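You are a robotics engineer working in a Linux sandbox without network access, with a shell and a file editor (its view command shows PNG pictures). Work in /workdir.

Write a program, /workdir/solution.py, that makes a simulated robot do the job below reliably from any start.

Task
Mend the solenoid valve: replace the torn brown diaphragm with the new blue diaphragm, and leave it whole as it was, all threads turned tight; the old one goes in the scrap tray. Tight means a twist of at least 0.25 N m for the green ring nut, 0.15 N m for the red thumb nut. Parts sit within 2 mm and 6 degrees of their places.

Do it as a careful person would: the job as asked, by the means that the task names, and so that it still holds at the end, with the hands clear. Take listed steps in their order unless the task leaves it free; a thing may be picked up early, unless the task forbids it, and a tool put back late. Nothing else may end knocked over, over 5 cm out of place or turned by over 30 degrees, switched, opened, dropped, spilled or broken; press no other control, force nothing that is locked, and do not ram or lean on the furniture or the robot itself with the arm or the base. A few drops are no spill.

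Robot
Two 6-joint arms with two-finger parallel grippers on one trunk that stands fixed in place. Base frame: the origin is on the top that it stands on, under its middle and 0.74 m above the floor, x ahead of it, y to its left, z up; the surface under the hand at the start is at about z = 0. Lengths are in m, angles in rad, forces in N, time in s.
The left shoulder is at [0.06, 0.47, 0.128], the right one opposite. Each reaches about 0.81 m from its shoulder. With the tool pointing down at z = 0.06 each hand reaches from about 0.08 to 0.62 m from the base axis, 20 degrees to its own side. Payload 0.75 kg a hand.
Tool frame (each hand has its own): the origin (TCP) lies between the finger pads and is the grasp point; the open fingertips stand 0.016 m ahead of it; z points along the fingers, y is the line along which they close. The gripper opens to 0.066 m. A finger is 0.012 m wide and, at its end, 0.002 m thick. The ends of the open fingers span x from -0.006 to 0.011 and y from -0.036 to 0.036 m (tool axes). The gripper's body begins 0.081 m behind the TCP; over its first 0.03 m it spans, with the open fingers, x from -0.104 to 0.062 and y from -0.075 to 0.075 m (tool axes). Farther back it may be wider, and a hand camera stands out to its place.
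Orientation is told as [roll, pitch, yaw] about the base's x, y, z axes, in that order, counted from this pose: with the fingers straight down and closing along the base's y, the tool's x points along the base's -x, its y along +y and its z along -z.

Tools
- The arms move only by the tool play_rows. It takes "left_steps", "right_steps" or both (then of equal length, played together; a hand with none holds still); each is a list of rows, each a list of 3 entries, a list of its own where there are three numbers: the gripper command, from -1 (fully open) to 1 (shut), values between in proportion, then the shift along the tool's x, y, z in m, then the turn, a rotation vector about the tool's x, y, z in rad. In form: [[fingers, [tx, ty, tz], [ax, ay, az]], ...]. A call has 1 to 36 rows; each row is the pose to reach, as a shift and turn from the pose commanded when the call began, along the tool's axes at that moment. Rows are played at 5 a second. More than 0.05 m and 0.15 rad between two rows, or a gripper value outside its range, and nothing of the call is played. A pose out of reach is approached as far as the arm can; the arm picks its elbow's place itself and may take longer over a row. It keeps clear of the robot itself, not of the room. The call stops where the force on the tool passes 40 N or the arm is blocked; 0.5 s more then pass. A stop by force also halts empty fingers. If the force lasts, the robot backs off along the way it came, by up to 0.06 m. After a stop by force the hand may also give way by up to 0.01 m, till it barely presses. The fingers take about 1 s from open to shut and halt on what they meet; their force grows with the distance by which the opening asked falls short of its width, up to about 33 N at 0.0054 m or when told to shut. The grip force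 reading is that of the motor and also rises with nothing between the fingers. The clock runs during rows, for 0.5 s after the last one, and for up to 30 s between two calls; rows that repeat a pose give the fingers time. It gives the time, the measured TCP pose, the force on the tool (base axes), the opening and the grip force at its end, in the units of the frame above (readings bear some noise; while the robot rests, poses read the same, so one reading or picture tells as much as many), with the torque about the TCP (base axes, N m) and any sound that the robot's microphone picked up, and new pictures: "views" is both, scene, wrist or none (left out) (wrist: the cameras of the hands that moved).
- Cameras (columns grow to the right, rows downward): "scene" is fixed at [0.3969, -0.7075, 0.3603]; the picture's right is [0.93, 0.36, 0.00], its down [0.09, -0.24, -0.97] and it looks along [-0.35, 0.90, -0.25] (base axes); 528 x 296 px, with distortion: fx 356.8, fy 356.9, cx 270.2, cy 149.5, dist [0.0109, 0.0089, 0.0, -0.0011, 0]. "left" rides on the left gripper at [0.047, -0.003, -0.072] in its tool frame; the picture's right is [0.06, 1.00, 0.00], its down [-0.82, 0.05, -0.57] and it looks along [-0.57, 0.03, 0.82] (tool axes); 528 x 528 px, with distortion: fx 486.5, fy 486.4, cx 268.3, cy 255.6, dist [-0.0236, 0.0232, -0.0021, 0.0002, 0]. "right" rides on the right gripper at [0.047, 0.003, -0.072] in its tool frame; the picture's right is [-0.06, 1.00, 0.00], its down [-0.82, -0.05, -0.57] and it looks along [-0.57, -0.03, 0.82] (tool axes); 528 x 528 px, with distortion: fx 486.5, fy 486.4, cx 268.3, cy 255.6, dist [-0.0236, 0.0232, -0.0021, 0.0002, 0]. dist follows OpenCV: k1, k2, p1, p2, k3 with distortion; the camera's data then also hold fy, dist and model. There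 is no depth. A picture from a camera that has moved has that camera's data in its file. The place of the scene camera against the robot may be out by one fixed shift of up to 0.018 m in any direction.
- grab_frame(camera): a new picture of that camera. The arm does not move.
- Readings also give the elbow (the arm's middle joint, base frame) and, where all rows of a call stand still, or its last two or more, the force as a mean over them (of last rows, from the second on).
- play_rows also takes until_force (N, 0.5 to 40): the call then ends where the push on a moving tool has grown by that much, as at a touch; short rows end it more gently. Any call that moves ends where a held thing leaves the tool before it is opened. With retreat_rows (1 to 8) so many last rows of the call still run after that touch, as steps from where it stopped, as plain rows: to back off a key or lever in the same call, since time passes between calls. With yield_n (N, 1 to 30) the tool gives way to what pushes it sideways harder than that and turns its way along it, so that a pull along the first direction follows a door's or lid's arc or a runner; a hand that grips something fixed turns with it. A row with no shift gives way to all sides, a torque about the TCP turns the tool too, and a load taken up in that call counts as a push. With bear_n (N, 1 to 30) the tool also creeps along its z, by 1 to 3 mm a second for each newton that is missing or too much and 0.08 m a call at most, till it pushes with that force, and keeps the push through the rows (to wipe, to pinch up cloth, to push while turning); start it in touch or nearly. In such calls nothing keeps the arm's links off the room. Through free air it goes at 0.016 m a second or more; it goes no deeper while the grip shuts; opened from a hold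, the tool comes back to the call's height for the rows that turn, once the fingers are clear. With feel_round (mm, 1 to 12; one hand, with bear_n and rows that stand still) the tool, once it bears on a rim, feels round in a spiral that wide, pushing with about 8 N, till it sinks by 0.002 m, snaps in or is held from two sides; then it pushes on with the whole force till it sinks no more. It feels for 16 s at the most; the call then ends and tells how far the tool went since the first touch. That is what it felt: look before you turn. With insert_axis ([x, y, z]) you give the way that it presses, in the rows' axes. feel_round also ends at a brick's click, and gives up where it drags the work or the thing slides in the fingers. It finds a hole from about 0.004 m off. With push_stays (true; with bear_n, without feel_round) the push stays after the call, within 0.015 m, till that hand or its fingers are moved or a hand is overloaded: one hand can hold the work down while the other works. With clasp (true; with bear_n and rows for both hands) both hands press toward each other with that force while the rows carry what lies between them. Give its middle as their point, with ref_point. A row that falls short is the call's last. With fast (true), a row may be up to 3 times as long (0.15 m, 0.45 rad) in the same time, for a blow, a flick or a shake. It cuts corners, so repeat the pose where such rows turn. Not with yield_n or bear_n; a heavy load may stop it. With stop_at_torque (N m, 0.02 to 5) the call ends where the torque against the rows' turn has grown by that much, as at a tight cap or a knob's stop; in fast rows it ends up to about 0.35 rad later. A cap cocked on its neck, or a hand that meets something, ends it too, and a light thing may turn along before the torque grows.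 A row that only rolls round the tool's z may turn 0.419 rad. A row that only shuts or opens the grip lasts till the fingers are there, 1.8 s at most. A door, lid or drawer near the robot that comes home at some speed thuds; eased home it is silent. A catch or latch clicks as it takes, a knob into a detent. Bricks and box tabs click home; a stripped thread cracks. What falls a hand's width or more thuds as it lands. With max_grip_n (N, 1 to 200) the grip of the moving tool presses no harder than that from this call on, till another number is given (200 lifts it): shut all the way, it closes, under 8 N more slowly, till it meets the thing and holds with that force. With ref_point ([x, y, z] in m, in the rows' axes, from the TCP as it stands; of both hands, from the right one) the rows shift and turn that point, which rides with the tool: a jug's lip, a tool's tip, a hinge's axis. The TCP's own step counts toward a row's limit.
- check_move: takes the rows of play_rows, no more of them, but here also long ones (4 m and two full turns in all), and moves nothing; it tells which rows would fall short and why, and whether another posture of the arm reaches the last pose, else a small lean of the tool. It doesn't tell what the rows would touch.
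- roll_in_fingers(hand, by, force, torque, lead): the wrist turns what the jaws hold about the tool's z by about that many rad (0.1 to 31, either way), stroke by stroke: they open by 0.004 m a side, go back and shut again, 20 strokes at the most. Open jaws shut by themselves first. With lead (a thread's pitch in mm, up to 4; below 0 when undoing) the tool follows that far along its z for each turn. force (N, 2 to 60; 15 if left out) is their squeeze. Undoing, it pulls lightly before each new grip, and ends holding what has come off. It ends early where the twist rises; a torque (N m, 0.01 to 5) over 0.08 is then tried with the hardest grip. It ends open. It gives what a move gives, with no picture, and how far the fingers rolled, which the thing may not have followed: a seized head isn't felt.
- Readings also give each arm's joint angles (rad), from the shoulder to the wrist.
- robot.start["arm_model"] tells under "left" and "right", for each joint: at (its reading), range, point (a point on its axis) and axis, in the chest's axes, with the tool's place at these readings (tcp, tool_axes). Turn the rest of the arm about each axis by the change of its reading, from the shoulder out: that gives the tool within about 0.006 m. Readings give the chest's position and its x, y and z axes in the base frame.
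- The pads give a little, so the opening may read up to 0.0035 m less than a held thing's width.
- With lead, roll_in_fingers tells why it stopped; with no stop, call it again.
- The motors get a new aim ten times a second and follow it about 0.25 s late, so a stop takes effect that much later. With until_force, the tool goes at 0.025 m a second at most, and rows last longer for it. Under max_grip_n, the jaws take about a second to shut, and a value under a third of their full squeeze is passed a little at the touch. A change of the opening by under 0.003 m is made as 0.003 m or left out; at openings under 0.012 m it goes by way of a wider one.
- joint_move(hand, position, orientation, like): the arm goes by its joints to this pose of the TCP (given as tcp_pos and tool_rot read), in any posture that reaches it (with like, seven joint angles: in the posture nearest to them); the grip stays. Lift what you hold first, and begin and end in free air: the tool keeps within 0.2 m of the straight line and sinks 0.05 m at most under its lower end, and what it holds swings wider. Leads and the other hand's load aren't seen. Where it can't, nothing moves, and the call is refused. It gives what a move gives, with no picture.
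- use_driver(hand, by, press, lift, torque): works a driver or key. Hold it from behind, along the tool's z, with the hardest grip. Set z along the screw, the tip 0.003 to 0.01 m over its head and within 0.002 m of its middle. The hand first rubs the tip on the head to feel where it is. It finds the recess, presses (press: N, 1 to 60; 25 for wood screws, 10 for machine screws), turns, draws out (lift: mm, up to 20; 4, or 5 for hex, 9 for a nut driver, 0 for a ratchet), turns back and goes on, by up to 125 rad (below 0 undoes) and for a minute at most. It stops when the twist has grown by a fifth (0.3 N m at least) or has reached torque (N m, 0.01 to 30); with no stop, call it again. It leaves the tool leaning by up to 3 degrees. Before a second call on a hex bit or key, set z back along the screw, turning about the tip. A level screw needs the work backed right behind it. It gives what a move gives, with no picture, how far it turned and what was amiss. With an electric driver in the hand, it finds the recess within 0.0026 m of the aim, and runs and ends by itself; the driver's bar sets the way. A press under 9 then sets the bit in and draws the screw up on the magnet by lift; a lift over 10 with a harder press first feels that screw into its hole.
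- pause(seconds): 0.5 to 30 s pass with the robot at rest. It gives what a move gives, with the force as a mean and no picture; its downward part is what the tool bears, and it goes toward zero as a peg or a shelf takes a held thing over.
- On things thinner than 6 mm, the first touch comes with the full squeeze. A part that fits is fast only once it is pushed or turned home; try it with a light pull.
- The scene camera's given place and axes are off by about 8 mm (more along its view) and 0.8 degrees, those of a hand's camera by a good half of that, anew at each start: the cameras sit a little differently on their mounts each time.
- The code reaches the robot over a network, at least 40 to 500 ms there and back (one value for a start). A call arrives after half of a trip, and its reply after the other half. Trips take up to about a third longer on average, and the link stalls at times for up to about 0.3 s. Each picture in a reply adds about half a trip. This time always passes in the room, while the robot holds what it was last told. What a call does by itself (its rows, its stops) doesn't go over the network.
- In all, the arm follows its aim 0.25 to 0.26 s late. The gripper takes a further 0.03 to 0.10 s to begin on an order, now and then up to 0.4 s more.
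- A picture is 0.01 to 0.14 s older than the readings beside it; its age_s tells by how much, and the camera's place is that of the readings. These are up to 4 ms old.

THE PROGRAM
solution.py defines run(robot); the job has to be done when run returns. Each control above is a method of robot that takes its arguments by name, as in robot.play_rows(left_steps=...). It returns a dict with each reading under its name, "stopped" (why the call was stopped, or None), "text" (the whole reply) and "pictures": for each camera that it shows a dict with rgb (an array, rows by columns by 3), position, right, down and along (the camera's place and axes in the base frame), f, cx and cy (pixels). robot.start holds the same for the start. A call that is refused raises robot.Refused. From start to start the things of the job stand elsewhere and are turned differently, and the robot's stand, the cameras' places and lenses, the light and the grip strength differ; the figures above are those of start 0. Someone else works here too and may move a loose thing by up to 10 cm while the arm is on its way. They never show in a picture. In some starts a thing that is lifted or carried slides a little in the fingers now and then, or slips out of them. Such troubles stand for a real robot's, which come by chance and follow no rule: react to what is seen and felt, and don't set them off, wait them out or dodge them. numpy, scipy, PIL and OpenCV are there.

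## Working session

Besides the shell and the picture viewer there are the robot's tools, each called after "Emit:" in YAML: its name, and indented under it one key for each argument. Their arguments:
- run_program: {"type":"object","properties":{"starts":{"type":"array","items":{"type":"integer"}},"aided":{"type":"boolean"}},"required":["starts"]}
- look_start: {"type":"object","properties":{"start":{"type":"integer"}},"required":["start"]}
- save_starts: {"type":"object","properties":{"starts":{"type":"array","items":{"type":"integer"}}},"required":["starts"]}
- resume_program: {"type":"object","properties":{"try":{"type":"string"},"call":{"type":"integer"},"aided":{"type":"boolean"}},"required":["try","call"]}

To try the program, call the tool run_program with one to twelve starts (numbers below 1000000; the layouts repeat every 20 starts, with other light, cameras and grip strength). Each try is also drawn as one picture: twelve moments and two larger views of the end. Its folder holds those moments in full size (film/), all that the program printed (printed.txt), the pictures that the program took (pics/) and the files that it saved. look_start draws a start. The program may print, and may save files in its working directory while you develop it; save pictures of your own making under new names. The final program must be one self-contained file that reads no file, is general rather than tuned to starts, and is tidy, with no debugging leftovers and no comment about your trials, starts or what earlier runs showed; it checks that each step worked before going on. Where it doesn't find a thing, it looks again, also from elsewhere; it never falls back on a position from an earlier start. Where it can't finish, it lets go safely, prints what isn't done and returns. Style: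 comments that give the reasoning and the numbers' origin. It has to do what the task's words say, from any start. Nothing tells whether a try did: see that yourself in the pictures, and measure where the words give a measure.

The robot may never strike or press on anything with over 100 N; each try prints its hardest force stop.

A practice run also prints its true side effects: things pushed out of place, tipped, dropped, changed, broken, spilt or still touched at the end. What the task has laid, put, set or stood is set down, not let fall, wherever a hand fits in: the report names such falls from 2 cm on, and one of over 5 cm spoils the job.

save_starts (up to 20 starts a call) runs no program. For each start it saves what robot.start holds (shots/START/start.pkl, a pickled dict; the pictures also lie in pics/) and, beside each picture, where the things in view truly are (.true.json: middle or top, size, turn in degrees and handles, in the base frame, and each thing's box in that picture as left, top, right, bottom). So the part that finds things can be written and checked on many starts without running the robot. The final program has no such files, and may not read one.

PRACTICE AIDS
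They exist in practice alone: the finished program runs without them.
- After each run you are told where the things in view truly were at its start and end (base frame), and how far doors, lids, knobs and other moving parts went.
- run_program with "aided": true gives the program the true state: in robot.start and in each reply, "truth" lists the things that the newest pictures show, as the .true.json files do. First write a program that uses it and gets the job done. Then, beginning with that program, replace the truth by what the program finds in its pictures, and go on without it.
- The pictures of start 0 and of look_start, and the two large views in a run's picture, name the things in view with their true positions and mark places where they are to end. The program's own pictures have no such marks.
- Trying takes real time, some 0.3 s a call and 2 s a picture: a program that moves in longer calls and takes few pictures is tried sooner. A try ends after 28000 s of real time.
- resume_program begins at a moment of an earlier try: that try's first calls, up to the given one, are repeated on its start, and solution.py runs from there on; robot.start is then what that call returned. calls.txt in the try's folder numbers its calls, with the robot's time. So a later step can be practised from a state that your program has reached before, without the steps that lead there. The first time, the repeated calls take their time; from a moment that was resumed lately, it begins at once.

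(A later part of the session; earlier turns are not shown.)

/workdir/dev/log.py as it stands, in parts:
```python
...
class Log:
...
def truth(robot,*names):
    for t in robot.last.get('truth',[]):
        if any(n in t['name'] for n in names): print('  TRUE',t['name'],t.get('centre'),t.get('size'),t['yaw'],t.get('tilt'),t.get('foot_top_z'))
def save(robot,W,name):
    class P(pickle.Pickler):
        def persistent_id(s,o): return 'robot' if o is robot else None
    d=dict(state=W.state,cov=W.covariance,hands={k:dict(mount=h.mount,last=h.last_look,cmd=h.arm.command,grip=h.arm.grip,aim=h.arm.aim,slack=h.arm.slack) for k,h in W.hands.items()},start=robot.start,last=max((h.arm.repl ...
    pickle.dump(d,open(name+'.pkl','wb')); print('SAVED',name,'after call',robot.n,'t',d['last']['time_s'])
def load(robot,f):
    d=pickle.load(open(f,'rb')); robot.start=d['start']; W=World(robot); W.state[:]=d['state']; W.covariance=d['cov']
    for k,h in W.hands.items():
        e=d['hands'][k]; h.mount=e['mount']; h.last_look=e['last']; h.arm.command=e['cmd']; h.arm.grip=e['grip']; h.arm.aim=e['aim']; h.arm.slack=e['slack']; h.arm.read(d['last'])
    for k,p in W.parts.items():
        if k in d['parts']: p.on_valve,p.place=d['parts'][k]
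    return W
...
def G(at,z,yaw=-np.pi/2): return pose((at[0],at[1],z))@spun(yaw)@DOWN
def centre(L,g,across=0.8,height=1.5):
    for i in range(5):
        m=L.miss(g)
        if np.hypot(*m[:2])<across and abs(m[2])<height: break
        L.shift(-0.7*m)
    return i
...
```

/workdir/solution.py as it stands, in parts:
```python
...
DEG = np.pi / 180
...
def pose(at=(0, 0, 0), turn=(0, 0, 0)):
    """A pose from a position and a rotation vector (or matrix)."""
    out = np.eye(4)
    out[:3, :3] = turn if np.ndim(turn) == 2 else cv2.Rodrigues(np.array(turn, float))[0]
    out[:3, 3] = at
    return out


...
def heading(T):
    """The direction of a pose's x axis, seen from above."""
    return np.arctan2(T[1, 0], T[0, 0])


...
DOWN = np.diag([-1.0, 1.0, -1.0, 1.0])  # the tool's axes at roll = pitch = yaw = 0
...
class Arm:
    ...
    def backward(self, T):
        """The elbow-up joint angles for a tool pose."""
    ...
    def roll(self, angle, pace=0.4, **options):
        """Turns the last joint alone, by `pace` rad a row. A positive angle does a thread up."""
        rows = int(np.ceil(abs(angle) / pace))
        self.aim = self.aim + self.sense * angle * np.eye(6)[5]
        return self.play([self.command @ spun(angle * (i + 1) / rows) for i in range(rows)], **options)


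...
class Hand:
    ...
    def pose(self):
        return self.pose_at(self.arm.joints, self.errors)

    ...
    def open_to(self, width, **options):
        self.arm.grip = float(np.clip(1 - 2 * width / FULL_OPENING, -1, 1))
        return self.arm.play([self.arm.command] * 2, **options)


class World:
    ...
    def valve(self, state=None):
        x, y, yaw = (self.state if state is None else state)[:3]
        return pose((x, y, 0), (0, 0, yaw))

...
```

```bash
cd /workdir && cat src/c_fit.py src/d_models.py
```

```text
# ----------------------------------------------------------------------------
# Fitting shapes to the edges in a picture
# ----------------------------------------------------------------------------

def tone(rgb):
    """Log brightness and two log colour ratios. Colour counts more: shadows don't change it."""
    r, g, b = np.moveaxis(np.log(rgb + 10.0), -1, 0)
    return np.stack([(r + g + b) / 3, 1.6 * (r - g), 1.6 * ((r + g) / 2 - b)], -1)


class Picture:
    """A camera picture with the lens distortion taken out."""

    def __init__(self, data):
        self.focal = np.array([data["f"], data.get("fy", data["f"])])
        self.centre = np.array([data["cx"], data["cy"]])
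        lens = np.array([[self.focal[0], 0, self.centre[0]], [0, self.focal[1], self.centre[1]], [0, 0, 1]])
        rgb = np.ascontiguousarray(data["rgb"], np.float32)
        self.size = np.array(rgb.shape[1::-1])
        maps = cv2.initUndistortRectifyMap(lens, np.array(data.get("dist", np.zeros(5)), float), None, lens,
                                           rgb.shape[1::-1], cv2.CV_32FC1)
        rgb = cv2.remap(rgb, *maps, cv2.INTER_LINEAR, borderMode=cv2.BORDER_REPLICATE)
        self.rgb = cv2.GaussianBlur(rgb, (0, 0), 0.7)
        self.told_pose = pose(1000 * np.array(data["position"]), np.c_[data["right"], data["down"], data["along"]])

    def project(self, points):
        return points[..., :2] / np.maximum(points[..., 2:], 1.0) * self.focal + self.centre

    def rays(self, pixels):
        flat = (np.asarray(pixels) - self.centre) / self.focal
        return np.concatenate([flat, np.ones_like(flat[..., :1])], -1)

    def inside(self, pixels, margin=3):
        return ((pixels > margin) & (pixels < self.size - 1 - margin)).all(-1)

    def sample(self, pixels):
        """The colours at an array (rows, columns, 2) of pixel positions."""
        return cv2.remap(self.rgb, pixels.astype(np.float32), None, cv2.INTER_LINEAR,
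                         borderMode=cv2.BORDER_REPLICATE)


class Edges:
    """A shape's visible edge points, and across each of them the colour steps that may be its image."""

    def __init__(self, picture, shape, T, others, reach):
        points, tangents = shape.outline(inverse(T)[:3, 3])
        seen = apply(T, points)
        pixels = picture.project(seen)
        # One point to a cell of 3 pixels: closer ones would only repeat the same pixels.
        keep = np.flatnonzero(picture.inside(pixels) & (seen[:, 2] > 15))
        scene = [(shape, T)] + others
        keep = keep[cast(scene, picture.rays(pixels[keep]))[0] > seen[keep, 2] - 0.4]
        keep = keep[np.unique((pixels[keep] // 3) @ [1, 1000], return_index=True)[1]]
        along = unit(picture.project(seen[keep] + 0.1 * tangents[keep] @ T[:3, :3].T) - pixels[keep])
        across = along[:, ::-1] * [1, -1]
        # An edge is of use where two stuffs meet, each at least 2.5 pixels wide.
        probes = pixels[keep] + np.array([-2.5, -0.6, 0.6, 2.5])[:, None, None] * across
        stuff = cast(scene, picture.rays(probes.reshape(-1, 2)))[1].reshape(4, -1)
        # Shiny wire may be bright or dark, so at its edges mostly the colour counts.
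        scale = np.where((stuff == STUFF["wire"]).any(0)[:, None], (0.25, 1, 1), 1)
        step = scale * (tone(PALETTE[stuff[2]]) - tone(PALETTE[stuff[1]]))
        use = (stuff[0] == stuff[1]) & (stuff[2] == stuff[3]) & (np.linalg.norm(step, axis=1) > 0.25)
        self.index, self.across, self.stuff = keep[use], across[use], stuff[1:3, use]
        self.pixels, self.points, self.count = pixels[self.index], points[self.index], int(use.sum())
        # How far each point's image moves across its edge, for a small motion in the shape's own frame.
        x = seen[self.index]
        pull = self.across * picture.focal / x[:, 2:]
        pull = np.c_[pull, -(pull * x[:, :2]).sum(1) / x[:, 2]] @ T[:3, :3]
        self.jacobian = np.c_[pull, np.cross(self.points, pull)]
        self.offset = self.weight = np.zeros((0, 2 * reach + 1))
        if self.count:
            self.scan(picture, along[use], step[use], scale[use, None], reach)

    def scan(self, picture, along, step, scale, reach):
        span = np.arange(-reach - 3, reach + 4)
        line = self.pixels[:, None] + span[:, None] * self.across[:, None]
        rgb = sum(picture.sample(line + side * along[:, None]) for side in (-1.2, 0, 1.2)) / 3
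        tones = scale * tone(rgb)
        profile = np.where(scale[..., :1] < 1, tones, rgb)
        slope = np.linalg.norm(profile[:, 3:-1] - profile[:, 1:-3], axis=2)
        before, here, after = slope[:, :-2], slope[:, 1:-1], slope[:, 2:]
        peak = (here > before) & (here >= after) & picture.inside(line[:, 3:-3])
        self.offset = span[3:-3] + np.where(peak, (after - before) / (2 * (2 * here - before - after) + 1e-6), 0)
        found = (tones[:, 5:-1] + tones[:, 6:] - tones[:, :-6] - tones[:, 1:-5]) / 2
        agree = (found * unit(step)[:, None]).sum(2)
        strength = np.clip(agree / (0.4 * np.linalg.norm(step, axis=1)[:, None]), 0, 1)
        self.weight = peak * strength ** 2 * (agree / (np.linalg.norm(found, axis=2) + 1e-6)) ** 2


class Fit:
    """A fitted pose; `score` is the share of its `count` edge points that lie on a matching step."""

    def __init__(self, T, information, score, count):
        self.pose, self.information, self.score, self.count = T, information, score, count

    def good(self, score=0.5, count=25):
        return self.score >= score and self.count >= count


def fit_shape(shape, guess, spread, views, reaches=(12, 4)):
    """Moves a shape from `guess` until its edges lie on those in the pictures.

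    `spread` tells how far off the guess may be, in the shape's own frame: six standard deviations, or a
    covariance. Each view is (picture, camera pose, [(other shape, pose), ...]). There is one round for
    each of `reaches`, the pixels searched to either side of an edge.
    """
    spread = np.asarray(spread, float)
    root = np.diag(spread + 1e-7) if spread.ndim == 1 else np.linalg.cholesky(spread + 1e-12 * np.eye(6))
    random = np.random.default_rng(0)
    state = np.zeros(6)
    for reach in reaches:
        T = guess @ from_vector(root @ state)
        found = [Edges(picture, shape, inverse(camera) @ T, [(s, inverse(camera) @ P) for s, P in others], reach)
                 for picture, camera, others in views]
        jacobian, offset, weight = (np.vstack([getattr(e, name) for e in found])
                                    for name in ("jacobian", "offset", "weight"))
        if len(weight) < 8:
            return Fit(T, np.zeros((6, 6)), 0.0, len(weight))
        J, move = jacobian @ root, np.zeros(6)
        # A wide search holds many false steps, so the pose that suits the most points is first sought by trial.
        rows = np.arange(len(J))[::len(J) // 200 + 1, None]
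        for width, blur in ((1.0, reach / 5), (0.4, reach / 8), (0.15, reach / 12)) if reach > 6 else ():
            merit = gaussian_filter1d(maximum_filter1d(weight, int(blur) * 2 + 1), blur, mode="constant")
            merit = np.pad(merit, ((0, 0), (1, 1)))
            trials = move[:, None] + width * random.normal(size=(6, 1500)) * (np.arange(1500) > 0)
            places = np.clip(np.rint(J[rows[:, 0]] @ trials).astype(int) + reach + 1, 0, 2 * reach + 2)
            total = merit[rows, places].mean(0) - 0.002 * ((state[:, None] + trials) ** 2).sum(0)
            move = trials[:, total.argmax()]
        for blur in np.geomspace(max(2.0, reach / 6), 0.8, 8):
            miss = offset - (J @ move)[:, None]
            share = weight * np.exp(-0.5 * (miss / blur) ** 2)
            share /= share.sum(1, keepdims=True) + 0.15
            # Neighbouring points err alike (blur, shading), so each counts as if it were good to 1.5 pixels.
            trust = share.sum(1) / 1.5 ** 2
            move = move + np.linalg.solve(J.T @ (J * trust[:, None]) + np.eye(6),
                                          J.T @ (share * miss).sum(1) / 1.5 ** 2 - state - move)
        state = np.linalg.solve(root, to_vector(inverse(guess) @ T @ from_vector(root @ move)))
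    matched = ((weight > 0.25) & (abs(offset - (J @ move)[:, None]) < 1.6)).any(1)
    return Fit(guess @ from_vector(root @ state), jacobian.T @ (jacobian * trust[:, None]),
               float(matched.mean()), len(matched))


# ----------------------------------------------------------------------------
# The things of the job. Their sizes are measured by triangulation in hand
# camera pictures. The valve's frame stands on the table under the valve's
# axis, with x along the pipe to the side of the coil's plug.
# ----------------------------------------------------------------------------

def make_bench():
    """The board with the pipe and the valve's body: all that never moves."""
    shape = Shape(2.0)
    # The board's foot blends into its own shadow, so only its upper edges are used.
    shape.box("rim", (-139.6, 139.6), (-49.6, 49.6), (0, 11.9), edges=False)
    shape.box("wood", (-139.6, 139.6), (-49.6, 49.6), (11.9, 12))
    shape.box("paper", (-50, 50), (-47.9, -31.9), (12.1, 12.2))
    for side in (-1, 1):
        pipe = pose((0, 0, 32.1), (0, side * np.pi / 2, 0))
        union = [[(side * x, 16.9 * np.cos(a), 32.1 + 16.9 * np.sin(a)) for a in np.arange(6) * np.pi / 3]
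                 for x in (44, 55.9)]
        clamp = (side * 82.1, side * 97.8)
        shape.lathe("black", [(12.9, 20), (12.9, 44)], pipe)
        shape.block("black", *union)
        shape.lathe("white", [(10.7, 55.9), (10.7, 112), (13.45, 112), (13.45, 133.7), (0, 133.7)], pipe)
        shape.box("steel", clamp, (-31.7, 31.7), (12, 13.6))
        shape.box("steel", clamp, (-12.5, 12.5), (12, 32), edges=False)
        shape.lathe("steel", [(0, 82.1), (12, 82.1), (12, 97.8), (0, 97.8)], pipe, edges=False)
    shape.lathe("black", [(20, 12), (24.3, 17)], edges=False)
    return shape.lathe("black", [(24.3, 17), (24.3, 52.8), (26.2, 52.8), (26.2, 64), (23, 64), (23, 58), (0, 58)])


def make_fingers(width):
    """Both fingers in the tool's frame: wedges that meet only at their tips."""
    shape = Shape(0.7)
    for side in (-1, 1):
        tip, root, knuckle = ([(x, side * (width / 2 + y), z) for x, y, z in corners] for corners in (
            [(-1.85, -0.15, 14.65), (8, 0, 15), (8, 1.55, 15), (-1.85, 1.55, 14.65)],
            [(-29.55, 7.6, -61), (18.15, 5.2, -37), (18.15, 24.8, -37), (-29.55, 30, -61)],
            [(-30, 8, -75), (26, 7, -48), (26, 30, -48), (-30, 30, -75)]))
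        shape.block("finger", tip, root, edges=False).block("finger", root, knuckle, edges=False)
        shape.line(tip[0], root[0]).line(tip[2], root[2]).line(tip[0], tip[1]).line(tip[1], tip[2])
    return shape


class Part:
    """A loose part. Its frame stands on its axis, at its foot.

    `seat` is the foot's height in the valve, and `entry` its height when it first meets what guides it there.
    It is `width` across where it is gripped, with the TCP `hold` above its foot.
    """

    def __init__(self, name, shape, size, seat, entry, width, hold):
        self.name, self.shape, self.seat, self.entry, self.width, self.hold = name, shape, seat, entry, width, hold
        self.radius, self.height = size
        self.on_valve = True
        self.place = raised(seat)


def make_parts():
    # Bonnet, coil and thumb nut stay screwed together: they are the valve's head.
    head = Shape().lathe("grey", [(22, 0), (22, 3), (26, 3), (26, 9), (20, 9), (20, 31.5), (16.7, 36), (0, 36)])
    head.lathe("black", [(16.43, 36), (16.43, 62.5), (5, 62.5)]).box("black", (12, 28.6), (-8.7, 8.7), (40.7, 58.5))
    head.lathe("yellow", [(16.6, 40.7), (16.6, 56.9)], spun(np.pi), arc=1.75)
    head.lathe("red", [(12.27, 62.5), (12.27, 71.5), (11.7, 74.7), (0, 75.5)])
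    ring = Shape().lathe("green", [(26, 0), (29.6, 0), (29.6, 16), (28.1, 17.5), (20.1, 17.5), (20.1, 14)])
    spring = Shape(0.6).lathe("wire", [(7, 0.3), (8.8, 0.3), (9, 19), (7, 19), (7, 0.3)])
    # The plate's shaded rim is as dark as the table, so its disc is drawn without one.
    plate = Shape(0.6).lathe("white", [(17, 2.2), (10.7, 2.2), (10.7, 12.4), (6.65, 12.4)])
    plate.lathe("grey", [(6.65, 12.4), (6.65, 0), (0, 0)], edges=False)
    disc = [(0, 0), (22.1, 0), (22.1, 2.7), (6, 2.7), (6, 23.3), (4.5, 25.6), (0, 25.6)]
    return dict(head=Part("valve head", head, (31, 75.5), 61, 69, 31, 58),
                ring=Part("green ring nut", ring, (30.5, 17.5), 56, 65, 60, 19),
                spring=Part("spring", spring, (9, 19), 73.5, 84, 17, 19),
                plate=Part("white backing plate", plate, (17, 12.5), 61, 84, 20, 20.5),
                old=Part("torn brown diaphragm", Shape(0.7).lathe("brown", disc), (22, 26), 58, 64, 10.5, 22),
                new=Part("new blue diaphragm", Shape(0.7).lathe("blue", disc), (22, 26), 58, 64, 10.5, 22))
```

```bash
cd /workdir && cat src/e_arm.py src/f_world.py
```

```text
# ----------------------------------------------------------------------------
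# The arms
# ----------------------------------------------------------------------------

# Link sizes, from robot.start["arm_model"].
UPPER_ARM = np.array([59.55, 0.0, 300.0])
FOREARM = 300.0
HAND = 199.7
DOWN = np.diag([-1.0, 1.0, -1.0, 1.0])  # the tool's axes at roll = pitch = yaw = 0
FULL_OPENING = 66.0


def pitched(angle):
    return pose(turn=(0, angle, 0))


class Arm:
    """One arm as its motors know it: readings, commands and the friction between the two."""

    def __init__(self, robot, side):
        self.robot, self.side = robot, side
        model = robot.start["arm_model"][side]
        self.sense = np.sign(model["axis"][0][2])
        self.shoulder = 1000 * (np.array(model["point"][1]) + [0, 0, robot.start["chest position"][2]])
        self.limits = np.delete(model["range"], 2, axis=0)
        self.grip = -1.0
        self.read(robot.start)
        self.aim, self.slack, self.command = self.joints, np.zeros(6), self.reading

    def frames(self, q):
        """The frames of shoulder, elbow, wrist (before and after its pitch) and tool."""
        shoulder = pose(self.shoulder) @ spun(self.sense * q[0]) @ pitched(q[1])
        elbow = shoulder @ pose(UPPER_ARM, (0, q[2], 0))
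        wrist = elbow @ pose((0, 0, FOREARM), (0, 0, self.sense * q[3]))
        return shoulder, elbow, wrist, wrist @ pitched(q[4]) @ pose((0, 0, HAND), (0, 0, self.sense * q[5]))

    def forward(self, q):
        return self.frames(q)[-1]

    def backward(self, T):
        """The elbow-up joint angles for a tool pose."""
        wrist = T[:3, 3] - HAND * T[:3, 2] - self.shoulder
        upper, crook = np.linalg.norm(UPPER_ARM), np.arctan2(UPPER_ARM[0], UPPER_ARM[2])
        bend = np.arccos(np.clip((wrist @ wrist - upper ** 2 - FOREARM ** 2) / (2 * upper * FOREARM), -1, 1))
        waist = np.arctan2(wrist[1], wrist[0])
        slope = (np.arctan2(np.hypot(*wrist[:2]), wrist[2])
                 - np.arctan2(FOREARM * np.sin(bend), upper + FOREARM * np.cos(bend)))
        rest = inverse(spun(waist) @ pitched(slope + bend)) @ T
        roll, pitch = np.arctan2(rest[1, 2], rest[0, 2]), np.arccos(np.clip(rest[2, 2], -1, 1))
        twist = np.arctan2(rest[2, 1], -rest[2, 0])
        return np.array([self.sense * waist, slope - crook, bend + crook, self.sense * roll, pitch,
                         self.sense * twist])

    def levers(self, q):
        """The lever (in m) on which the hand's weight acts at each joint."""
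        shoulder, elbow, wrist, tool = self.frames(q)
        weight = apply(tool, (0, 0, -HAND / 2))
        joints = ((shoulder, 1, 1), (elbow, 1, 1), (wrist, 2, self.sense), (wrist, 1, 1))
        return np.r_[0, [sign * F[:3, axis] @ np.cross(UP, weight - F[:3, 3]) for F, axis, sign in joints], 0] / 1000

    def command_for(self, q):
        """The command that brings the readings to `q`.

        A joint sags under the hand's weight, and sticks until its command leads it by some mrad (both from
        stepping each joint to and fro). `slack` tells on which side of that band each joint stands.
        """
        lever = self.levers(q)[1]
        sag, band = np.array([[0, 2 + 44 * lever, 6, -1, -0.5, 0], [2.2, 44 * lever - 2, 8, 2.2, 4, 3]]) / 1000
        return self.forward(q - sag + band * self.slack)

    def read(self, reply):
        self.reply = reply
        turn = Rotation.from_euler("xyz", reply[self.side + "_tool_rot"]).as_matrix()
        self.reading = pose(1000 * np.array(reply[self.side + "_tcp_pos"]), turn) @ DOWN
        self.joints = self.backward(self.reading)
        self.width = 1000 * reply[self.side + "_width"]
        return reply

    def jump(self, q):
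        """Goes by the joints. This is the only call that names an absolute pose."""
        self.aim, self.slack = q, np.clip((q - self.joints) / 0.03, -1, 1)
        self.command = T = self.command_for(q)
        self.read(self.robot.joint_move(
            hand=self.side, position=(T[:3, 3] / 1000).tolist(), like=np.insert(q, 2, 0.0).tolist(),
            orientation=Rotation.from_matrix((T @ DOWN)[:3, :3]).as_euler("xyz").tolist()))

    def play(self, commands, **options):
        """Plays commanded poses; returns why they were stopped, if they were."""
        for first in range(0, len(commands), 36):
            steps = [to_vector(inverse(self.command) @ T) for T in commands[first:first + 36]]
            rows = [[self.grip, (step[:3] / 1000).tolist(), step[3:].tolist()] for step in steps]
            stopped = self.read(self.robot.play_rows(**{self.side + "_steps": rows}, **options))["stopped"]
            self.command = commands[first + len(rows) - 1]
            if stopped:
                # Rows count from the commanded pose, and a stop leaves that some mm off the reading.
                self.jump(self.joints)
                return stopped
        return None

    def follow(self, path, **options):
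        """Takes the readings along a path of joint angles; an extra first row takes up the slack."""
        turns = np.diff(np.vstack([self.aim, path]), axis=0)
        commands = []
        for q, turn in zip([self.aim, *path], [turns[0], 0, *turns[1:]]):
            self.slack = np.clip(self.slack + turn / 0.0012, -1, 1)
            commands.append(self.command_for(q))
        self.aim = path[-1]
        return self.play(commands, **options)

    def roll(self, angle, pace=0.4, **options):
        """Turns the last joint alone, by `pace` rad a row. A positive angle does a thread up."""
        rows = int(np.ceil(abs(angle) / pace))
        self.aim = self.aim + self.sense * angle * np.eye(6)[5]
        return self.play([self.command @ spun(angle * (i + 1) / rows) for i in range(rows)], **options)


# ----------------------------------------------------------------------------
# Where the hands truly are
# ----------------------------------------------------------------------------

class Hand:
    """An arm with its camera, as it truly stands. `errors` is its share of the calibration's state."""

    # Joint offsets (up to 3 degrees); joint sag per m of lever; what these two leave unexplained at the
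    # tool (about 1 mm and 0.2 degrees, changing slowly with the posture); and the camera's shift and turn.
    SPREAD = np.r_[[0.03] * 6, 0.02, 0.06, 0.03, 0.06, [0.8] * 3, [0.004] * 3, [0.5] * 3, [0.004] * 3]
    USUAL = np.r_[[0] * 6, 0, 0.03, 0, -0.08, [0] * 12]

    def __init__(self, robot, side, errors):
        self.robot, self.side, self.errors = robot, side, errors
        self.arm = Arm(robot, side)
        self.mount = inverse(self.arm.reading) @ Picture(robot.start["pictures"][side]).told_pose
        self.last_look = self.arm.reading

    def bend(self, q, errors):
        return errors[:6] + np.r_[0, errors[6:10], 0] * self.arm.levers(q)

    def pose_at(self, q, errors):
        T = self.arm.forward(q + self.bend(q, errors))
        return pose(T[:3, 3]) @ from_vector(errors[10:16]) @ pose(turn=T[:3, :3])

    def pose(self):
        return self.pose_at(self.arm.joints, self.errors)

    def aim(self):
        return self.pose_at(self.arm.aim, self.errors)

    def camera(self, errors=None):
        errors = self.errors if errors is None else errors
        return self.pose_at(self.arm.joints, errors) @ from_vector(errors[16:]) @ self.mount

    def joints_for(self, T):
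        q = self.arm.backward(pose(T[:3, 3] - self.errors[10:13], -self.errors[13:16]) @ pose(turn=T[:3, :3]))
        return q - self.bend(q - self.bend(q, self.errors), self.errors)

    def picture(self):
        return Picture(self.robot.grab_frame(camera=self.side)["pictures"][self.side])

    def move(self, *goals, speed=120.0, **options):
        """Goes straight from goal to goal at `speed` mm/s, easing in and out."""
        stops = [self.aim(), *goals]
        legs = [(b[:3, 3] - a[:3, 3], rotvec(inverse(a) @ b)) for a, b in zip(stops, stops[1:])]
        # Rows last 0.2 s and may turn by 0.15 rad; easing and the slack take a third of that.
        ends = np.cumsum([0] + [max(np.linalg.norm(shift) / (0.2 * speed), np.linalg.norm(turn) / 0.1, 1e-3)
                                for shift, turn in legs])
        rows = int(np.ceil(ends[-1])) + (2 if speed > 30 else 0)
        pace = np.clip(np.minimum(np.arange(rows) + 1.5, rows - np.arange(rows) - 0.4) / 2.5, min(30 / speed, 1), 1)
        path = []
        for at in np.cumsum(pace) / pace.sum() * ends[-1]:
            i = min(np.searchsorted(ends, at) - 1, len(legs) - 1)
            part = (at - ends[i]) / (ends[i + 1] - ends[i])
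            path.append(self.joints_for(pose(part * legs[i][0]) @ stops[i] @ pose(turn=part * legs[i][1])))
        return self.arm.follow(path, fast=True, **options)

    def shift(self, by, speed=20.0):
        return self.move(pose(by) @ self.aim(), speed=speed)

    def miss(self, goal):
        return self.pose()[:3, 3] - goal[:3, 3]

    def lower(self, goal, stages=(16, 8, 4)):
        """Comes down on `goal` in stages, each of which takes out part of the miss before it.

        Joints that keep turning one way have no slack, so this ends within about 0.5 mm.
        """
        bias = np.zeros(3)
        for i, height in enumerate([*stages, 0]):
            self.move(pose(bias + height * UP) @ goal, speed=25.0 if i else 50.0)
            bias -= self.miss(raised(height) @ goal) * (0.6 if i else 0.8)

    def open_to(self, width, **options):
        self.arm.grip = float(np.clip(1 - 2 * width / FULL_OPENING, -1, 1))
        return self.arm.play([self.arm.command] * 2, **options)


class World:
    """Where things are. A Kalman filter joins all views of the valve into its place and the arms' errors."""

    def __init__(self, robot):
        self.state = np.r_[0.0, 0.0, 0.0, Hand.USUAL, Hand.USUAL]
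        self.covariance = np.diag(np.r_[20.0, 20.0, 0.08, Hand.SPREAD, Hand.SPREAD] ** 2)
        self.slots = {"left": slice(3, 25), "right": slice(25, 47)}
        self.hands = {side: Hand(robot, side, self.state[slot]) for side, slot in self.slots.items()}
        self.bench = make_bench()
        self.parts = make_parts()

    def valve(self, state=None):
        x, y, yaw = (self.state if state is None else state)[:3]
        return pose((x, y, 0), (0, 0, yaw))

    def calibrate(self, hand, picture, shape, others):
        """Fits the valve in a hand's picture, and corrects the state by it."""
        slot = self.slots[hand.side]
        local = slot.start + np.arange(10, 16)
        moved = to_vector(inverse(hand.last_look) @ hand.arm.reading)
        kept = np.exp(-np.linalg.norm(moved[:3]) / 400 - np.linalg.norm(moved[3:]) / 1.5 - 0.01)
        hand.last_look = hand.arm.reading
        self.state[local] *= kept
        self.covariance[local] *= kept
        self.covariance[:, local] *= kept
        self.covariance[local, local] += (1 - kept ** 2) * Hand.SPREAD[10:16] ** 2

        def seen(state):
            return inverse(hand.camera(state[slot])) @ self.valve(state)

        back = inverse(seen(self.state))
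        H = np.zeros((6, len(self.state)))
        for i in np.r_[0:3, slot]:
            H[:, i] = to_vector(back @ seen(self.state + 1e-5 * np.eye(len(self.state))[i])) / 1e-5
        spread = H @ self.covariance @ H.T
        doubt = np.sqrt(np.trace(spread[:3, :3]))
        reaches = (100, 40, 14, 4) if doubt > 15 else (30, 12, 4) if doubt > 4 else (10, 4)
        fit = fit_shape(shape, self.valve(), spread, [(picture, hand.camera(), others)], reaches)
        step = to_vector(inverse(self.valve()) @ fit.pose)
        print(' cal', hand.side, '%.1f %.2f' % (doubt, fit.score), fit.count, step[:3].round(1), (step[3:] / DEG).round(2))
        if fit.good(0.55, 40):
            gain = self.covariance @ H.T @ np.linalg.inv(spread)
            self.state += gain @ step
            self.covariance -= gain @ (spread - np.linalg.inv(np.linalg.inv(spread) + fit.information)) @ gain.T
        return fit
```

```bash
cd /workdir && cat dev/log.py dev/viz.py; for i in 12 10 13 14 15 16; do echo "#### e$i"; cat dev/e$i.py; done
```

```text
import pickle,os,time
np.set_printoptions(precision=3,suppress=True,linewidth=200)
class Log:
    def __init__(s,robot):
        s.r=robot; s.start=robot.start; s.Refused=robot.Refused; s.f=open('log.pkl','wb'); s.n=0; s.last=robot.start
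        pickle.dump(('start',{},robot.start),s.f)
    def __getattr__(s,name):
        if name.startswith('__'): raise AttributeError(name)
        def f(**k):
            o=getattr(s.r,name)(**k)
            s.n+=1; s.last=o
            pickle.dump((name,k,o),s.f); s.f.flush()
            if o.get('stopped'): print('STOPPED',s.n,o['stopped'])
            extra=[l for l in o['text'].split('\n') if not l.startswith(('time_s','left_','right_','chest','taken','pictures','left joints','right joints','stops so','stopped'))]
            if extra: print('TEXT',s.n,extra)
            return o
        return f
def truth(robot,*names):
    for t in robot.last.get('truth',[]):
        if any(n in t['name'] for n in names): print('  TRUE',t['name'],t.get('centre'),t.get('size'),t['yaw'],t.get('tilt'),t.get('foot_top_z'))
def save(robot,W,name):
    class P(pickle.Pickler):
        def persistent_id(s,o): return 'robot' if o is robot else None
    d=dict(state=W.state,cov=W.covariance,hands={k:dict(mount=h.mount,last=h.last_look,cmd=h.arm.command,grip=h.arm.grip,aim=h.arm.aim,slack=h.arm.slack) for k,h in W.hands.items()},start=robot.start,last=max((h.arm.reply for h in W.hands.values()),key=lambda o:o['time_s']),parts={k:(p.on_valve,p.place) for k,p in W.parts.items()})
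    pickle.dump(d,open(name+'.pkl','wb')); print('SAVED',name,'after call',robot.n,'t',d['last']['time_s'])
def load(robot,f):
    d=pickle.load(open(f,'rb')); robot.start=d['start']; W=World(robot); W.state[:]=d['state']; W.covariance=d['cov']
    for k,h in W.hands.items():
        e=d['hands'][k]; h.mount=e['mount']; h.last_look=e['last']; h.arm.command=e['cmd']; h.arm.grip=e['grip']; h.arm.aim=e['aim']; h.arm.slack=e['slack']; h.arm.read(d['last'])
    for k,p in W.parts.items():
        if k in d['parts']: p.on_valve,p.place=d['parts'][k]
    return W
def viewpose(h,target,dist,az,el):
    T=spun(az)@pitched(el-55*DEG)@DOWN; C=T@h.mount
    return pose(np.array(target)-dist*C[:3,2]-C[:3,3])@T
NOTES=[]
def look(W,h,tag='',cal=True):
    pic=h.picture()
    S=joined([(W.bench,np.eye(4))]+[(p.shape,p.place) for p in W.parts.values() if p.on_valve])
    if cal: W.calibrate(h,pic,S,[(make_fingers(g.arm.width),g.pose()) for g in W.hands.values()])
    NOTES.append(dict(n=h.robot.n,tag=tag,h=h.side,cam=h.camera(),valve=W.valve(),hands={k:(g.pose(),g.arm.width) for k,g in W.hands.items()})); pickle.dump(NOTES,open('notes.pkl','wb'))
    return pic
def rep(h,tag=''):
    o=h.arm.reply; s=h.side; print(h.robot.n,tag,'t',o['time_s'],'p',h.pose()[:3,3].round(1),'F',o[s+'_ft_force'],o[s+'_moment'],'w',o[s+'_width'],o[s+'_grasp_force'],'lag',(1e3*(h.arm.joints-h.arm.backward(h.arm.command))).round())
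def G(at,z,yaw=-np.pi/2): return pose((at[0],at[1],z))@spun(yaw)@DOWN
def centre(L,g,across=0.8,height=1.5):
    for i in range(5):
        m=L.miss(g)
        if np.hypot(*m[:2])<across and abs(m[2])<height: break
        L.shift(-0.7*m)
    return i
def tpos(robot,name):
    for t in robot.last.get('truth',[]):
        if name in t['name']: return np.array(t['centre'])*1e3
def scene(W,but=()):
    return [(W.bench,W.valve())]+[(p.shape,W.valve()@p.place) for p in W.parts.values() if p.on_valve and p not in but]+[(make_fingers(g.arm.width),g.pose()) for g in W.hands.values()]
def pick(W,L,part,at,name,yaw=-np.pi/2):
    robot=L.robot; L.open_to(min(66,part.width+30)); a=L.aim(); a[2,3]=z=max(150,part.hold+100)
    L.move(a,G(at,z),G(at,part.hold+35)); T=pose((at[0],at[1],0),(0,0,yaw))
    S=joined([(part.shape,np.eye(4)),(W.parts['ring'].shape,np.eye(4))]) if part is W.parts['head'] else part.shape
    f=fit_shape(S,T,[3,3,2,.005,.005,.03],[(look(W,L,name+' table',0),L.camera(),scene(W))],(24,10,4))
    g=G(f.pose[:2,3],f.pose[2,3]+part.hold); L.lower(g); rep(L,'fit %.2f'%f.score); L.open_to(0,max_grip_n=200); H=inverse(L.pose())@f.pose; H[1,3]=0
    L.shift((0,0,20)); f=fit_shape(part.shape,L.pose()@H,[1.5,.3,1.5,.005,.02,.02],[(look(W,L,name+' held',0),L.camera(),scene(W))],(14,4))
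    H2=inverse(L.pose())@f.pose; print('in hand %.2f'%f.score,to_vector(DOWN@H),to_vector(DOWN@H2)); rep(L); truth(robot,name)
    return H2
def seat(W,L,part,H,name,off=(0,0)):
    robot=L.robot; V=pose((*off,0))@W.valve()
    a=L.aim(); a[2,3]=part.hold+105
    L.move(a,V@raised(105)@inverse(H)); look(W,L,name+' over',0)
    g=V@raised(part.entry+4)@inverse(H); L.lower(g); print('miss',L.miss(g)); truth(robot,name)
    z=part.entry+4
    while z>part.seat-1:
        d=min(5,z-part.seat+1); z-=d; L.shift((0,0,-d)); print(' z',z,L.miss(V@raised(z)@inverse(H)).round(1),L.arm.reply['left_ft_force'][2],end=''); truth(robot,name)
    L.open_to(part.width+14); truth(robot,name); L.shift((0,0,35),50); part.on_valve=True; L.open_to(50); look(W,L,name+' seated')
import sys,glob,pickle,os
os.environ["OMP_NUM_THREADS"]=os.environ["OPENBLAS_NUM_THREADS"]="1"
sys.path.insert(0,'/workdir/dev')
import base
from base import readlog
for f in sorted(glob.glob('/workdir/src/*.py')): exec(compile(open(f).read(),f,'exec'))
def draw(pic,scene,which=None,k=1.5,reach=4,crop=None,text=None):
    im=(255*(np.clip(pic.rgb,0,255)/255)**0.75).astype(np.uint8)[:,:,::-1]
    im=cv2.resize(im,None,fx=k,fy=k,interpolation=cv2.INTER_CUBIC)
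    for i in (range(len(scene)) if which is None else which):
        e=Edges(pic,*scene[i],scene[:i]+scene[i+1:],reach)
        ok=((e.weight>0.25)&(abs(e.offset)<1.6)).any(1)
        for p,o in zip(e.pixels,ok): cv2.circle(im,tuple(np.rint(((p+0.5)*k-0.5)*16).astype(int)),16,(0,255,0) if o else (255,0,255),-1,cv2.LINE_AA,4)
    if pic.size[0]==pic.size[1]: im=im[::-1,::-1]
    im=np.ascontiguousarray(im)
    if crop: im=np.ascontiguousarray(im[int(crop[1]*k):int(crop[1]*k)+int(crop[3]*k),int(crop[0]*k):int(crop[0]*k)+int(crop[2]*k)])
    if text: cv2.putText(im,text,(4,14),0,0.5,(0,255,255),1)
    return im
def show(ims,cols=3,f='/workdir/tmp/a.png'):
    ims=list(ims)
    while len(ims)%cols: ims.append(np.zeros_like(ims[0]))
    cv2.imwrite(f,np.vstack([np.hstack(ims[i:i+cols]) for i in range(0,len(ims),cols)]))
def toolpose(o,h): return pose(1000*np.array(o[h+'_tcp_pos']),base.rpy2R(o[h+'_tool_rot']))
def shots(run):
    out=[];last=None
    for n,(name,k,o) in enumerate(readlog(run+'/log.pkl')):
        if 'left_tcp_pos' in o: last=o
        for h,c in o.get('pictures',{}).items():
            if h!='scene': out.append(dict(n=n,h=h,pic=Picture(c),o=last,truth=o.get('truth'),q=base.joints(last,h),tool=toolpose(last,h),w=1000*last[h+'_width']))
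    return out
def bundle(make,P,free,items,iters=3,reach=4,prior=3.0,verbose=True):
    "items: dicts with pic,T (shape in camera), others(fn), spread; refines the sizes P and each pose"
    for it in range(iters):
        S=make(P); Sd=[make({**P,k:P[k]+1e-3}) for k in free]
        H=np.eye(len(free))/prior**2; g=np.zeros(len(free)); sc=[]
        for I in items:
            f=fit_shape(S,I['T'],I['spread'],[(I['pic'],np.eye(4),I['fing'])],(reach,)); I['T']=f.pose; I['fit']=f; sc.append(f.score)
            e=Edges(I['pic'],S,I['T'],I['fing'],reach)
            if e.count<20: continue
            eye=inverse(I['T'])[:3,3]; p0=S.outline(eye)[0]
            A=[]
            for s in Sd:
                p1=s.outline(eye)[0]
                A.append((((p1-p0)[e.index]/1e-3)*e.jacobian[:,:3]).sum(1) if len(p1)==len(p0) else np.zeros(e.count))
            A=np.array(A).T
            sh=e.weight*np.exp(-0.5*(e.offset/(reach/2.5))**2); sh/=sh.sum(1,keepdims=True)+0.1
            w=sh.sum(1); r=(sh*e.offset).sum(1); J=e.jacobian
            Hp=J.T@(J*w[:,None])+np.diag(1/(np.array(I['spread'])+1e-6)**2); B=A.T@(J*w[:,None])
            H+=A.T@(A*w[:,None])-B@np.linalg.solve(Hp,B.T); g+=A.T@r-B@np.linalg.solve(Hp,J.T@r)
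        d=np.linalg.solve(H,g)
        for k,x in zip(free,d): P[k]+=x
        if verbose: print('iter',it,'score %.3f min %.2f'%(np.mean(sc),min(sc)),'max step %.2f'%abs(d).max())
    return P
def fmt(P): return ', '.join('%s=%.2f'%kv for kv in P.items())
def notes(run):
    L=readlog(run+'/log.pkl'); N=pickle.load(open(run+'/notes.pkl','rb'))
    for n in N:
        o=L[n['n']][2]; n['pic']=Picture(o['pictures'][n['h']]); n['truth']={t['name']:t for t in o.get('truth',[])}
        n['fing']=[(make_fingers(w),inverse(n['cam'])@T) for T,w in n['hands'].values()]
    return N
#### e12
def run(robot):
    robot=Log(robot)
    T={t['name']:t for t in robot.start['truth']}
    W=World(robot); t=T['green ring nut']; W.state[:3]=t['centre'][0]*1e3,t['centre'][1]*1e3,t['yaw']*DEG
    W.covariance[:3,:3]*=1e-6
    for h in W.hands.values():
        f=fit_shape(make_fingers(h.arm.width),np.eye(4),[4,3,5,.004,.004,.004],[(Picture(robot.start['pictures'][h.side]),h.mount,[])],(70,30,12,4)); h.mount=inverse(f.pose)@h.mount
    L,R=W.hands['left'],W.hands['right']; v=W.valve()[:3,3]
    for h,s in ((R,-1),(L,1)):
        h.arm.jump(h.joints_for(viewpose(h,v+[0,0,50],330,-s*1.5,50*DEG))); look(W,h)
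        for d,az,el in ((260,1.0,60),(260,1.9,45),(300,1.45,20)):
            h.move(viewpose(h,v+[0,0,80],d,-s*az,el*DEG)); look(W,h)
    L.move(G(v+[0,100,0],220))
    rng=np.random.default_rng(0); E=[]
    for i in range(24):
        g=G((rng.uniform(150,250),rng.uniform(10,60)),rng.uniform(165,180)) if i%2 else G((rng.uniform(130,160),rng.uniform(170,220)),rng.uniform(50,100))
        a=L.aim(); a[2,3]=210; b=g.copy(); b[2,3]=210
        L.move(a,b,raised(30)@g); L.lower(g); m=L.miss(g); L.shift((0,0,-10)); E.append(np.r_[m,L.miss(raised(-10)@g),rotvec(L.pose()@inverse(g))/DEG])
    E=np.array(E); print(E[::2].round(1),E[1::2].round(1),E.std(0),sep='\n')
    L.move(G(v,200)); look(W,L)
    for y in (-0.5,-2.6,-1.57): L.move(G(v,180,y)); look(W,L)
    print(W.state[3:].reshape(2,-1))
    save(robot,W,'s0')
#### e10
def run(robot):
    robot=Log(robot); W=load(robot,'/workdir/runs/022_start1/s0.pkl')
    L=W.hands['left']; R=W.hands['right']; A=L.arm
    v=W.valve()[:3,3]; y0=-np.pi/2-0.9; z=75
    L.move(G(v,170,y0)); L.lower(G(v,95,y0)); L.shift((0,0,z-95))
    for i in range(20):
        n=centre(L,G(v,z,y0)); m=L.miss(G(v,z)); L.open_to(0,max_grip_n=200); A.roll(-1.8,0.3); z+=0.8; print(n,m.round(1),L.miss(G(v,z)).round(1),A.width)
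        z0=L.pose()[2,3]; L.shift((0,0,4)); up=L.pose()[2,3]-z0; rep(L,'up %.1f'%up); truth(robot,'ring','coil')
        if up>2.8: break
        L.shift((0,0,-3.2)); L.open_to(66); A.roll(1.8)
    look(W,R); look(W,L,cal=False)
    save(robot,W,'s5')
#### e13
def run(robot):
    robot=Log(robot); W=load(robot,'/workdir/runs/023_start1/s5.pkl')
    L=W.hands['left']; R=W.hands['right']; A=L.arm
    v=W.valve()[:3,3]; names=('ring','coil','bonnet','thumb','spring','diaph')
    L.shift((0,0,-5)); L.open_to(66); truth(robot,'ring'); L.shift((0,0,70),60); L.open_to(46); L.move(G(v,150)); L.lower(G(v,118)); rep(L); L.open_to(0); rep(L); look(W,L,cal=False)
    for p in W.parts.values(): p.on_valve=False
    for dz in (15,20,35):
        L.shift((0,0,dz)); rep(L); look(W,R); truth(robot,*names)
    look(W,L,cal=False)
    P=(130,190)
    L.move(G(P,188),G(P,100)); L.lower(G(P,70)); L.shift((0,0,-15)); rep(L); look(W,R,cal=False); truth(robot,*names[:3]); L.open_to(50); truth(robot,*names[:3]); L.move(G(P,120),speed=50); look(W,L,cal=False)
    L.open_to(66); L.move(G(P,150),G(v,150)); look(W,L); L.move(G(v,115)); look(W,L); truth(robot,*names)
    for d,az,el in ((130,-1.57,35),(150,-0.8,45),(150,-2.3,45),(130,-1.57,80)):
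        L.move(viewpose(L,v+[0,0,70],d,az,el*DEG)); look(W,L)
    L.move(G(v,150)); look(W,R)
    save(robot,W,'s6')
#### e14
def run(robot):
    robot=Log(robot); W=load(robot,'/workdir/runs/024_start1/s6.pkl')
    L=W.hands['left']; R=W.hands['right']; A=L.arm
    v=W.valve()[:3,3]
    def views(at,z,tag,cal,az0=-1.57):
        for d,az,el in ((130,0,40),(140,0.8,50),(130,-0.8,70)):
            L.move(viewpose(L,(at[0],at[1],z),d,az+az0,el*DEG)); look(W,L,tag,cal)
    for name,z,foot,w,P in (('spring',93,74,34,(210,220)),('plate',81,61,34,(230,170)),('torn',80,58,28,(340,200))):
        L.open_to(w); L.move(G(v,135)); L.lower(G(v,z)); rep(L); look(W,L,name+' open',0); L.open_to(0,max_grip_n=20); rep(L); truth(robot,name)
        L.shift((0,0,40)); rep(L); look(W,L,name+' held',0); look(W,R,name+' held'); truth(robot,name)
        L.move(G(P,z+40),G(P,z-foot+40)); L.lower(G(P,z-foot+8)); look(W,L,name+' held',0); L.shift((0,0,-8)); rep(L); L.open_to(w); L.open_to(66); truth(robot,name)
        L.move(G(P,60)); look(W,L,name+' table',0); views(P,10,name+' table',0); L.move(G(P,135),G(v,135)); look(W,L,name+' gone'); views(v,65,name+' gone',1)
    save(robot,W,'s7')
#### e15
def run(robot):
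    robot=Log(robot); W=load(robot,'/workdir/runs/025_start1/s7.pkl')
    L=W.hands['left']; R=W.hands['right']; A=L.arm
    for p in W.parts.values(): p.on_valve=False; p.place=raised(p.seat)
    for key,at,name in (('new',(289,274),'blue'),('plate',(232,168),'plate'),('spring',(212,221),'spring'),('head',(132,190),'bonnet')):
        H=pick(W,L,W.parts[key],at,name); save(robot,W,'h'+key); np.save('H'+key,H); seat(W,L,W.parts[key],H,name)
    truth(robot,'ring','plate','blue','bonnet')
    save(robot,W,'s8')
#### e16
def run(robot):
    robot=Log(robot); W=load(robot,'/workdir/runs/026_start1/s8.pkl')
    L=W.hands['left']; R=W.hands['right']; A=L.arm
    v=W.valve()[:3,3]; y0=-np.pi/2+0.9; z=84
    L.open_to(66); L.move(G(v,170,y0)); L.lower(G(v,104,y0)); L.shift((0,0,z-104))
    for i in range(9):
        n=centre(L,G(v,z,y0)); L.open_to(0,max_grip_n=200); L.shift((0,0,-0.8)); st=A.roll(1.8,0.3,stop_at_torque=0.25); z-=0.8; rep(L); truth(robot,'ring','coil')
        if st: break
        L.open_to(66); A.roll(-1.8)
    look(W,R)
    save(robot,W,'s9')
```

```bash
cd /workdir && cat > dev/e17.py <<'E'
def ty(robot,*names):
    return [(t['yaw'],t.get('foot_top_z',[0])[0]) for n in names for t in robot.last.get('truth',[]) if n in t['name']]
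def run(robot):
    robot=Log(robot); W=load(robot,'/workdir/runs/027_start1/s9.pkl')
    L=W.hands['left']; R=W.hands['right']; A=L.arm
    v=W.valve()[:3,3]; y0=-np.pi/2+0.9; z=76
    L.open_to(66); A.roll(-1.8)
    n=centre(L,G(v,z,y0)); L.open_to(0,max_grip_n=200); st=A.roll(1.8,0.3); print(A.reply['left_moment'],ty(robot,'ring','coil'))
    L.open_to(66); A.roll(-1.8)
    n=centre(L,G(v,z,y0)); L.open_to(0,max_grip_n=200); st=A.roll(1.2,0.3); print(A.reply['left_moment'],ty(robot,'ring','coil'))
    L.open_to(66); A.roll(-1.2); z=75
    n=centre(L,G(v,z,y0)); save(robot,W,'s10'); L.open_to(0,max_grip_n=200)
    for i in range(30):
        A.roll(0.06); print(i,'%.1f'%(heading(L.pose()@DOWN)/DEG),A.reply['left_moment'][2],'lag %.1f'%(1e3*(A.joints-A.backward(A.command))[5]),'%.1f'%A.width,ty(robot,'ring','coil','bonnet'))
    truth(robot,'')
E
cat src/*.py dev/log.py dev/e17.py > solution.py
```

```text
(no output)
```

Emit:
resume_program:
  try: "runs/027_start1"
  call: 585
  aided: true

```text
start 1: the program ran to its end; ended at 884 s after 49 calls; force stops 0; side effects: tv coil is still touched; tv ring is still touched; picture: runs/028_start1/film.png
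truly, at the start (base frame, m): new blue diaphragm middle [0.289, 0.274, 0.013], turned 39.0 degrees; grey valve bonnet middle [0.25, 0.0, 0.097], turned -90.0 degrees; solenoid coil middle [0.25, -0.009, 0.11], turned -90.0 degrees; green ring nut middle [0.25, 0.0, 0.065], turned -90.0 degrees; red thumb nut middle [0.25, 0.0, 0.13], turned -90.0 degrees; scrap tray top [0.139, -0.252, 0.004], turned -56.0 degrees; leaflet middle [0.513, -0.024, 0.133], turned -110.0 degrees; scrap tray middle [0.139, -0.252, 0.018], turned -56.0 degrees
truly, at the end (base frame, m): grey valve bonnet middle [0.25, 0.001, 0.097], turned -94.0 degrees; solenoid coil middle [0.248, -0.008, 0.11], turned -101.0 degrees; green ring nut middle [0.25, 0.0, 0.065], turned -59.0 degrees; red thumb nut middle [0.25, 0.001, 0.13], turned -101.0 degrees; torn brown diaphragm middle [0.341, 0.199, 0.013], turned -91.0 degrees; scrap tray top [0.139, -0.252, 0.004], turned -56.0 degrees; scrap tray middle [0.139, -0.252, 0.018], turned -56.0 degrees; leaflet middle [0.513, -0.024, 0.133], turned -110.0 degrees
26.1 0.77 lag 52.0 58.8 [(-55.0, 0.056), (-92.0, 0.097), (-92.0, 0.061)]
12 20.8 0.29 lag 23.5 57.7 [(-55.0, 0.056), (-92.0, 0.097), (-92.0, 0.061)]
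13 17.7 0.49 lag 32.5 56.3 [(-55.0, 0.056), (-92.0, 0.097), (-92.0, 0.061)]
14 14.4 0.49 lag 35.3 55.7 [(-55.0, 0.056), (-92.0, 0.097), (-92.0, 0.061)]
15 12.0 0.85 lag 55.1 54.9 [(-55.0, 0.056), (-93.0, 0.097), (-92.0, 0.061)]
16 11.8 1.55 lag 110.1 54.9 [(-55.0, 0.056), (-93.0, 0.097), (-93.0, 0.061)]
STOPPED 34 stopped in row 1 (left hand): the arm was blocked (hand on something outside); the commanded pose is now the measured one
17 9.6 0.0 lag 2.2 55.2 [(-56.0, 0.056), (-94.0, 0.097), (-93.0, 0.061)]
18 9.6 0.85 lag 62.2 55.2 [(-56.0, 0.056), (-94.0, 0.097), (-93.0, 0.061)]
19 8.4 1.37 lag 95.8 55.2 [(-56.0, 0.056), (-94.0, 0.097), (-93.0, 0.061)]
20 5.7 1.61 lag 107.1 55.7 [(-56.0, 0.056), (-94.0, 0.097), (-93.0, 0.061)]
21 3.0 1.74 lag 117.4 56.6 [(-56.0, 0.056), (-94.0, 0.097), (-93.0, 0.061)]
22 0.4 2.02 lag 129.3 57.4 [(-57.0, 0.056), (-95.0, 0.097), (-93.0, 0.061)]
STOPPED 41 stopped in row 1 (left hand): the arm was blocked (hand on something outside); the commanded pose is now the measured one
23 0.1 -0.01 lag 3.9 56.8 [(-58.0, 0.056), (-96.0, 0.097), (-93.0, 0.061)]
24 0.1 0.91 lag 63.3 56.8 [(-58.0, 0.056), (-96.0, 0.097), (-93.0, 0.061)]
25 -0.5 1.63 lag 109.6 57.1 [(-58.0, 0.056), (-96.0, 0.097), (-93.0, 0.061)]
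STOPPED 45 stopped in row 1 (left hand): the arm was blocked (hand on something outside); the commanded pose is now the measured one
26 -1.3 -0.03 lag 4.4 57.1 [(-59.0, 0.056), (-96.0, 0.097), (-93.0, 0.061)]
27 -1.3 0.9 lag 63.0 57.1 [(-59.0, 0.056), (-96.0, 0.097), (-93.0, 0.061)]
28 -1.7 1.66 lag 113.4 57.4 [(-59.0, 0.056), (-96.0, 0.097), (-93.0, 0.061)]
29 -5.2 1.66 lag 109.7 56.6 [(-59.0, 0.056), (-101.0, 0.097), (-94.0, 0.061)]
  TRUE grey valve bonnet [0.25, 0.001, 0.097] [0.052, 0.052, 0.071] -94.0 0 [0.061, 0.132]
  TRUE solenoid coil [0.248, -0.008, 0.11] [0.052, 0.031, 0.026] -101.0 0 [0.097, 0.123]
  TRUE green ring nut [0.25, 0.0, 0.065] [0.061, 0.061, 0.018] -59.0 0 [0.056, 0.074]
  TRUE red thumb nut [0.25, 0.001, 0.13] [0.025, 0.024, 0.013] -101.0 0 [0.123, 0.136]
  TRUE torn brown diaphragm [0.341, 0.199, 0.013] [0.044, 0.044, 0.026] -91.0 0 [0.0, 0.026]
  TRUE scrap tray None [0.108, 0.098] -56.0 None None
  TRUE scrap tray [0.139, -0.252, 0.018] [0.12, 0.11, 0.035] -56.0 0 [0.0, 0.035]
  TRUE leaflet [0.513, -0.024, 0.133] [0.42, 0.193, 0.265] -110.0 0 [0.0, 0.265]
```

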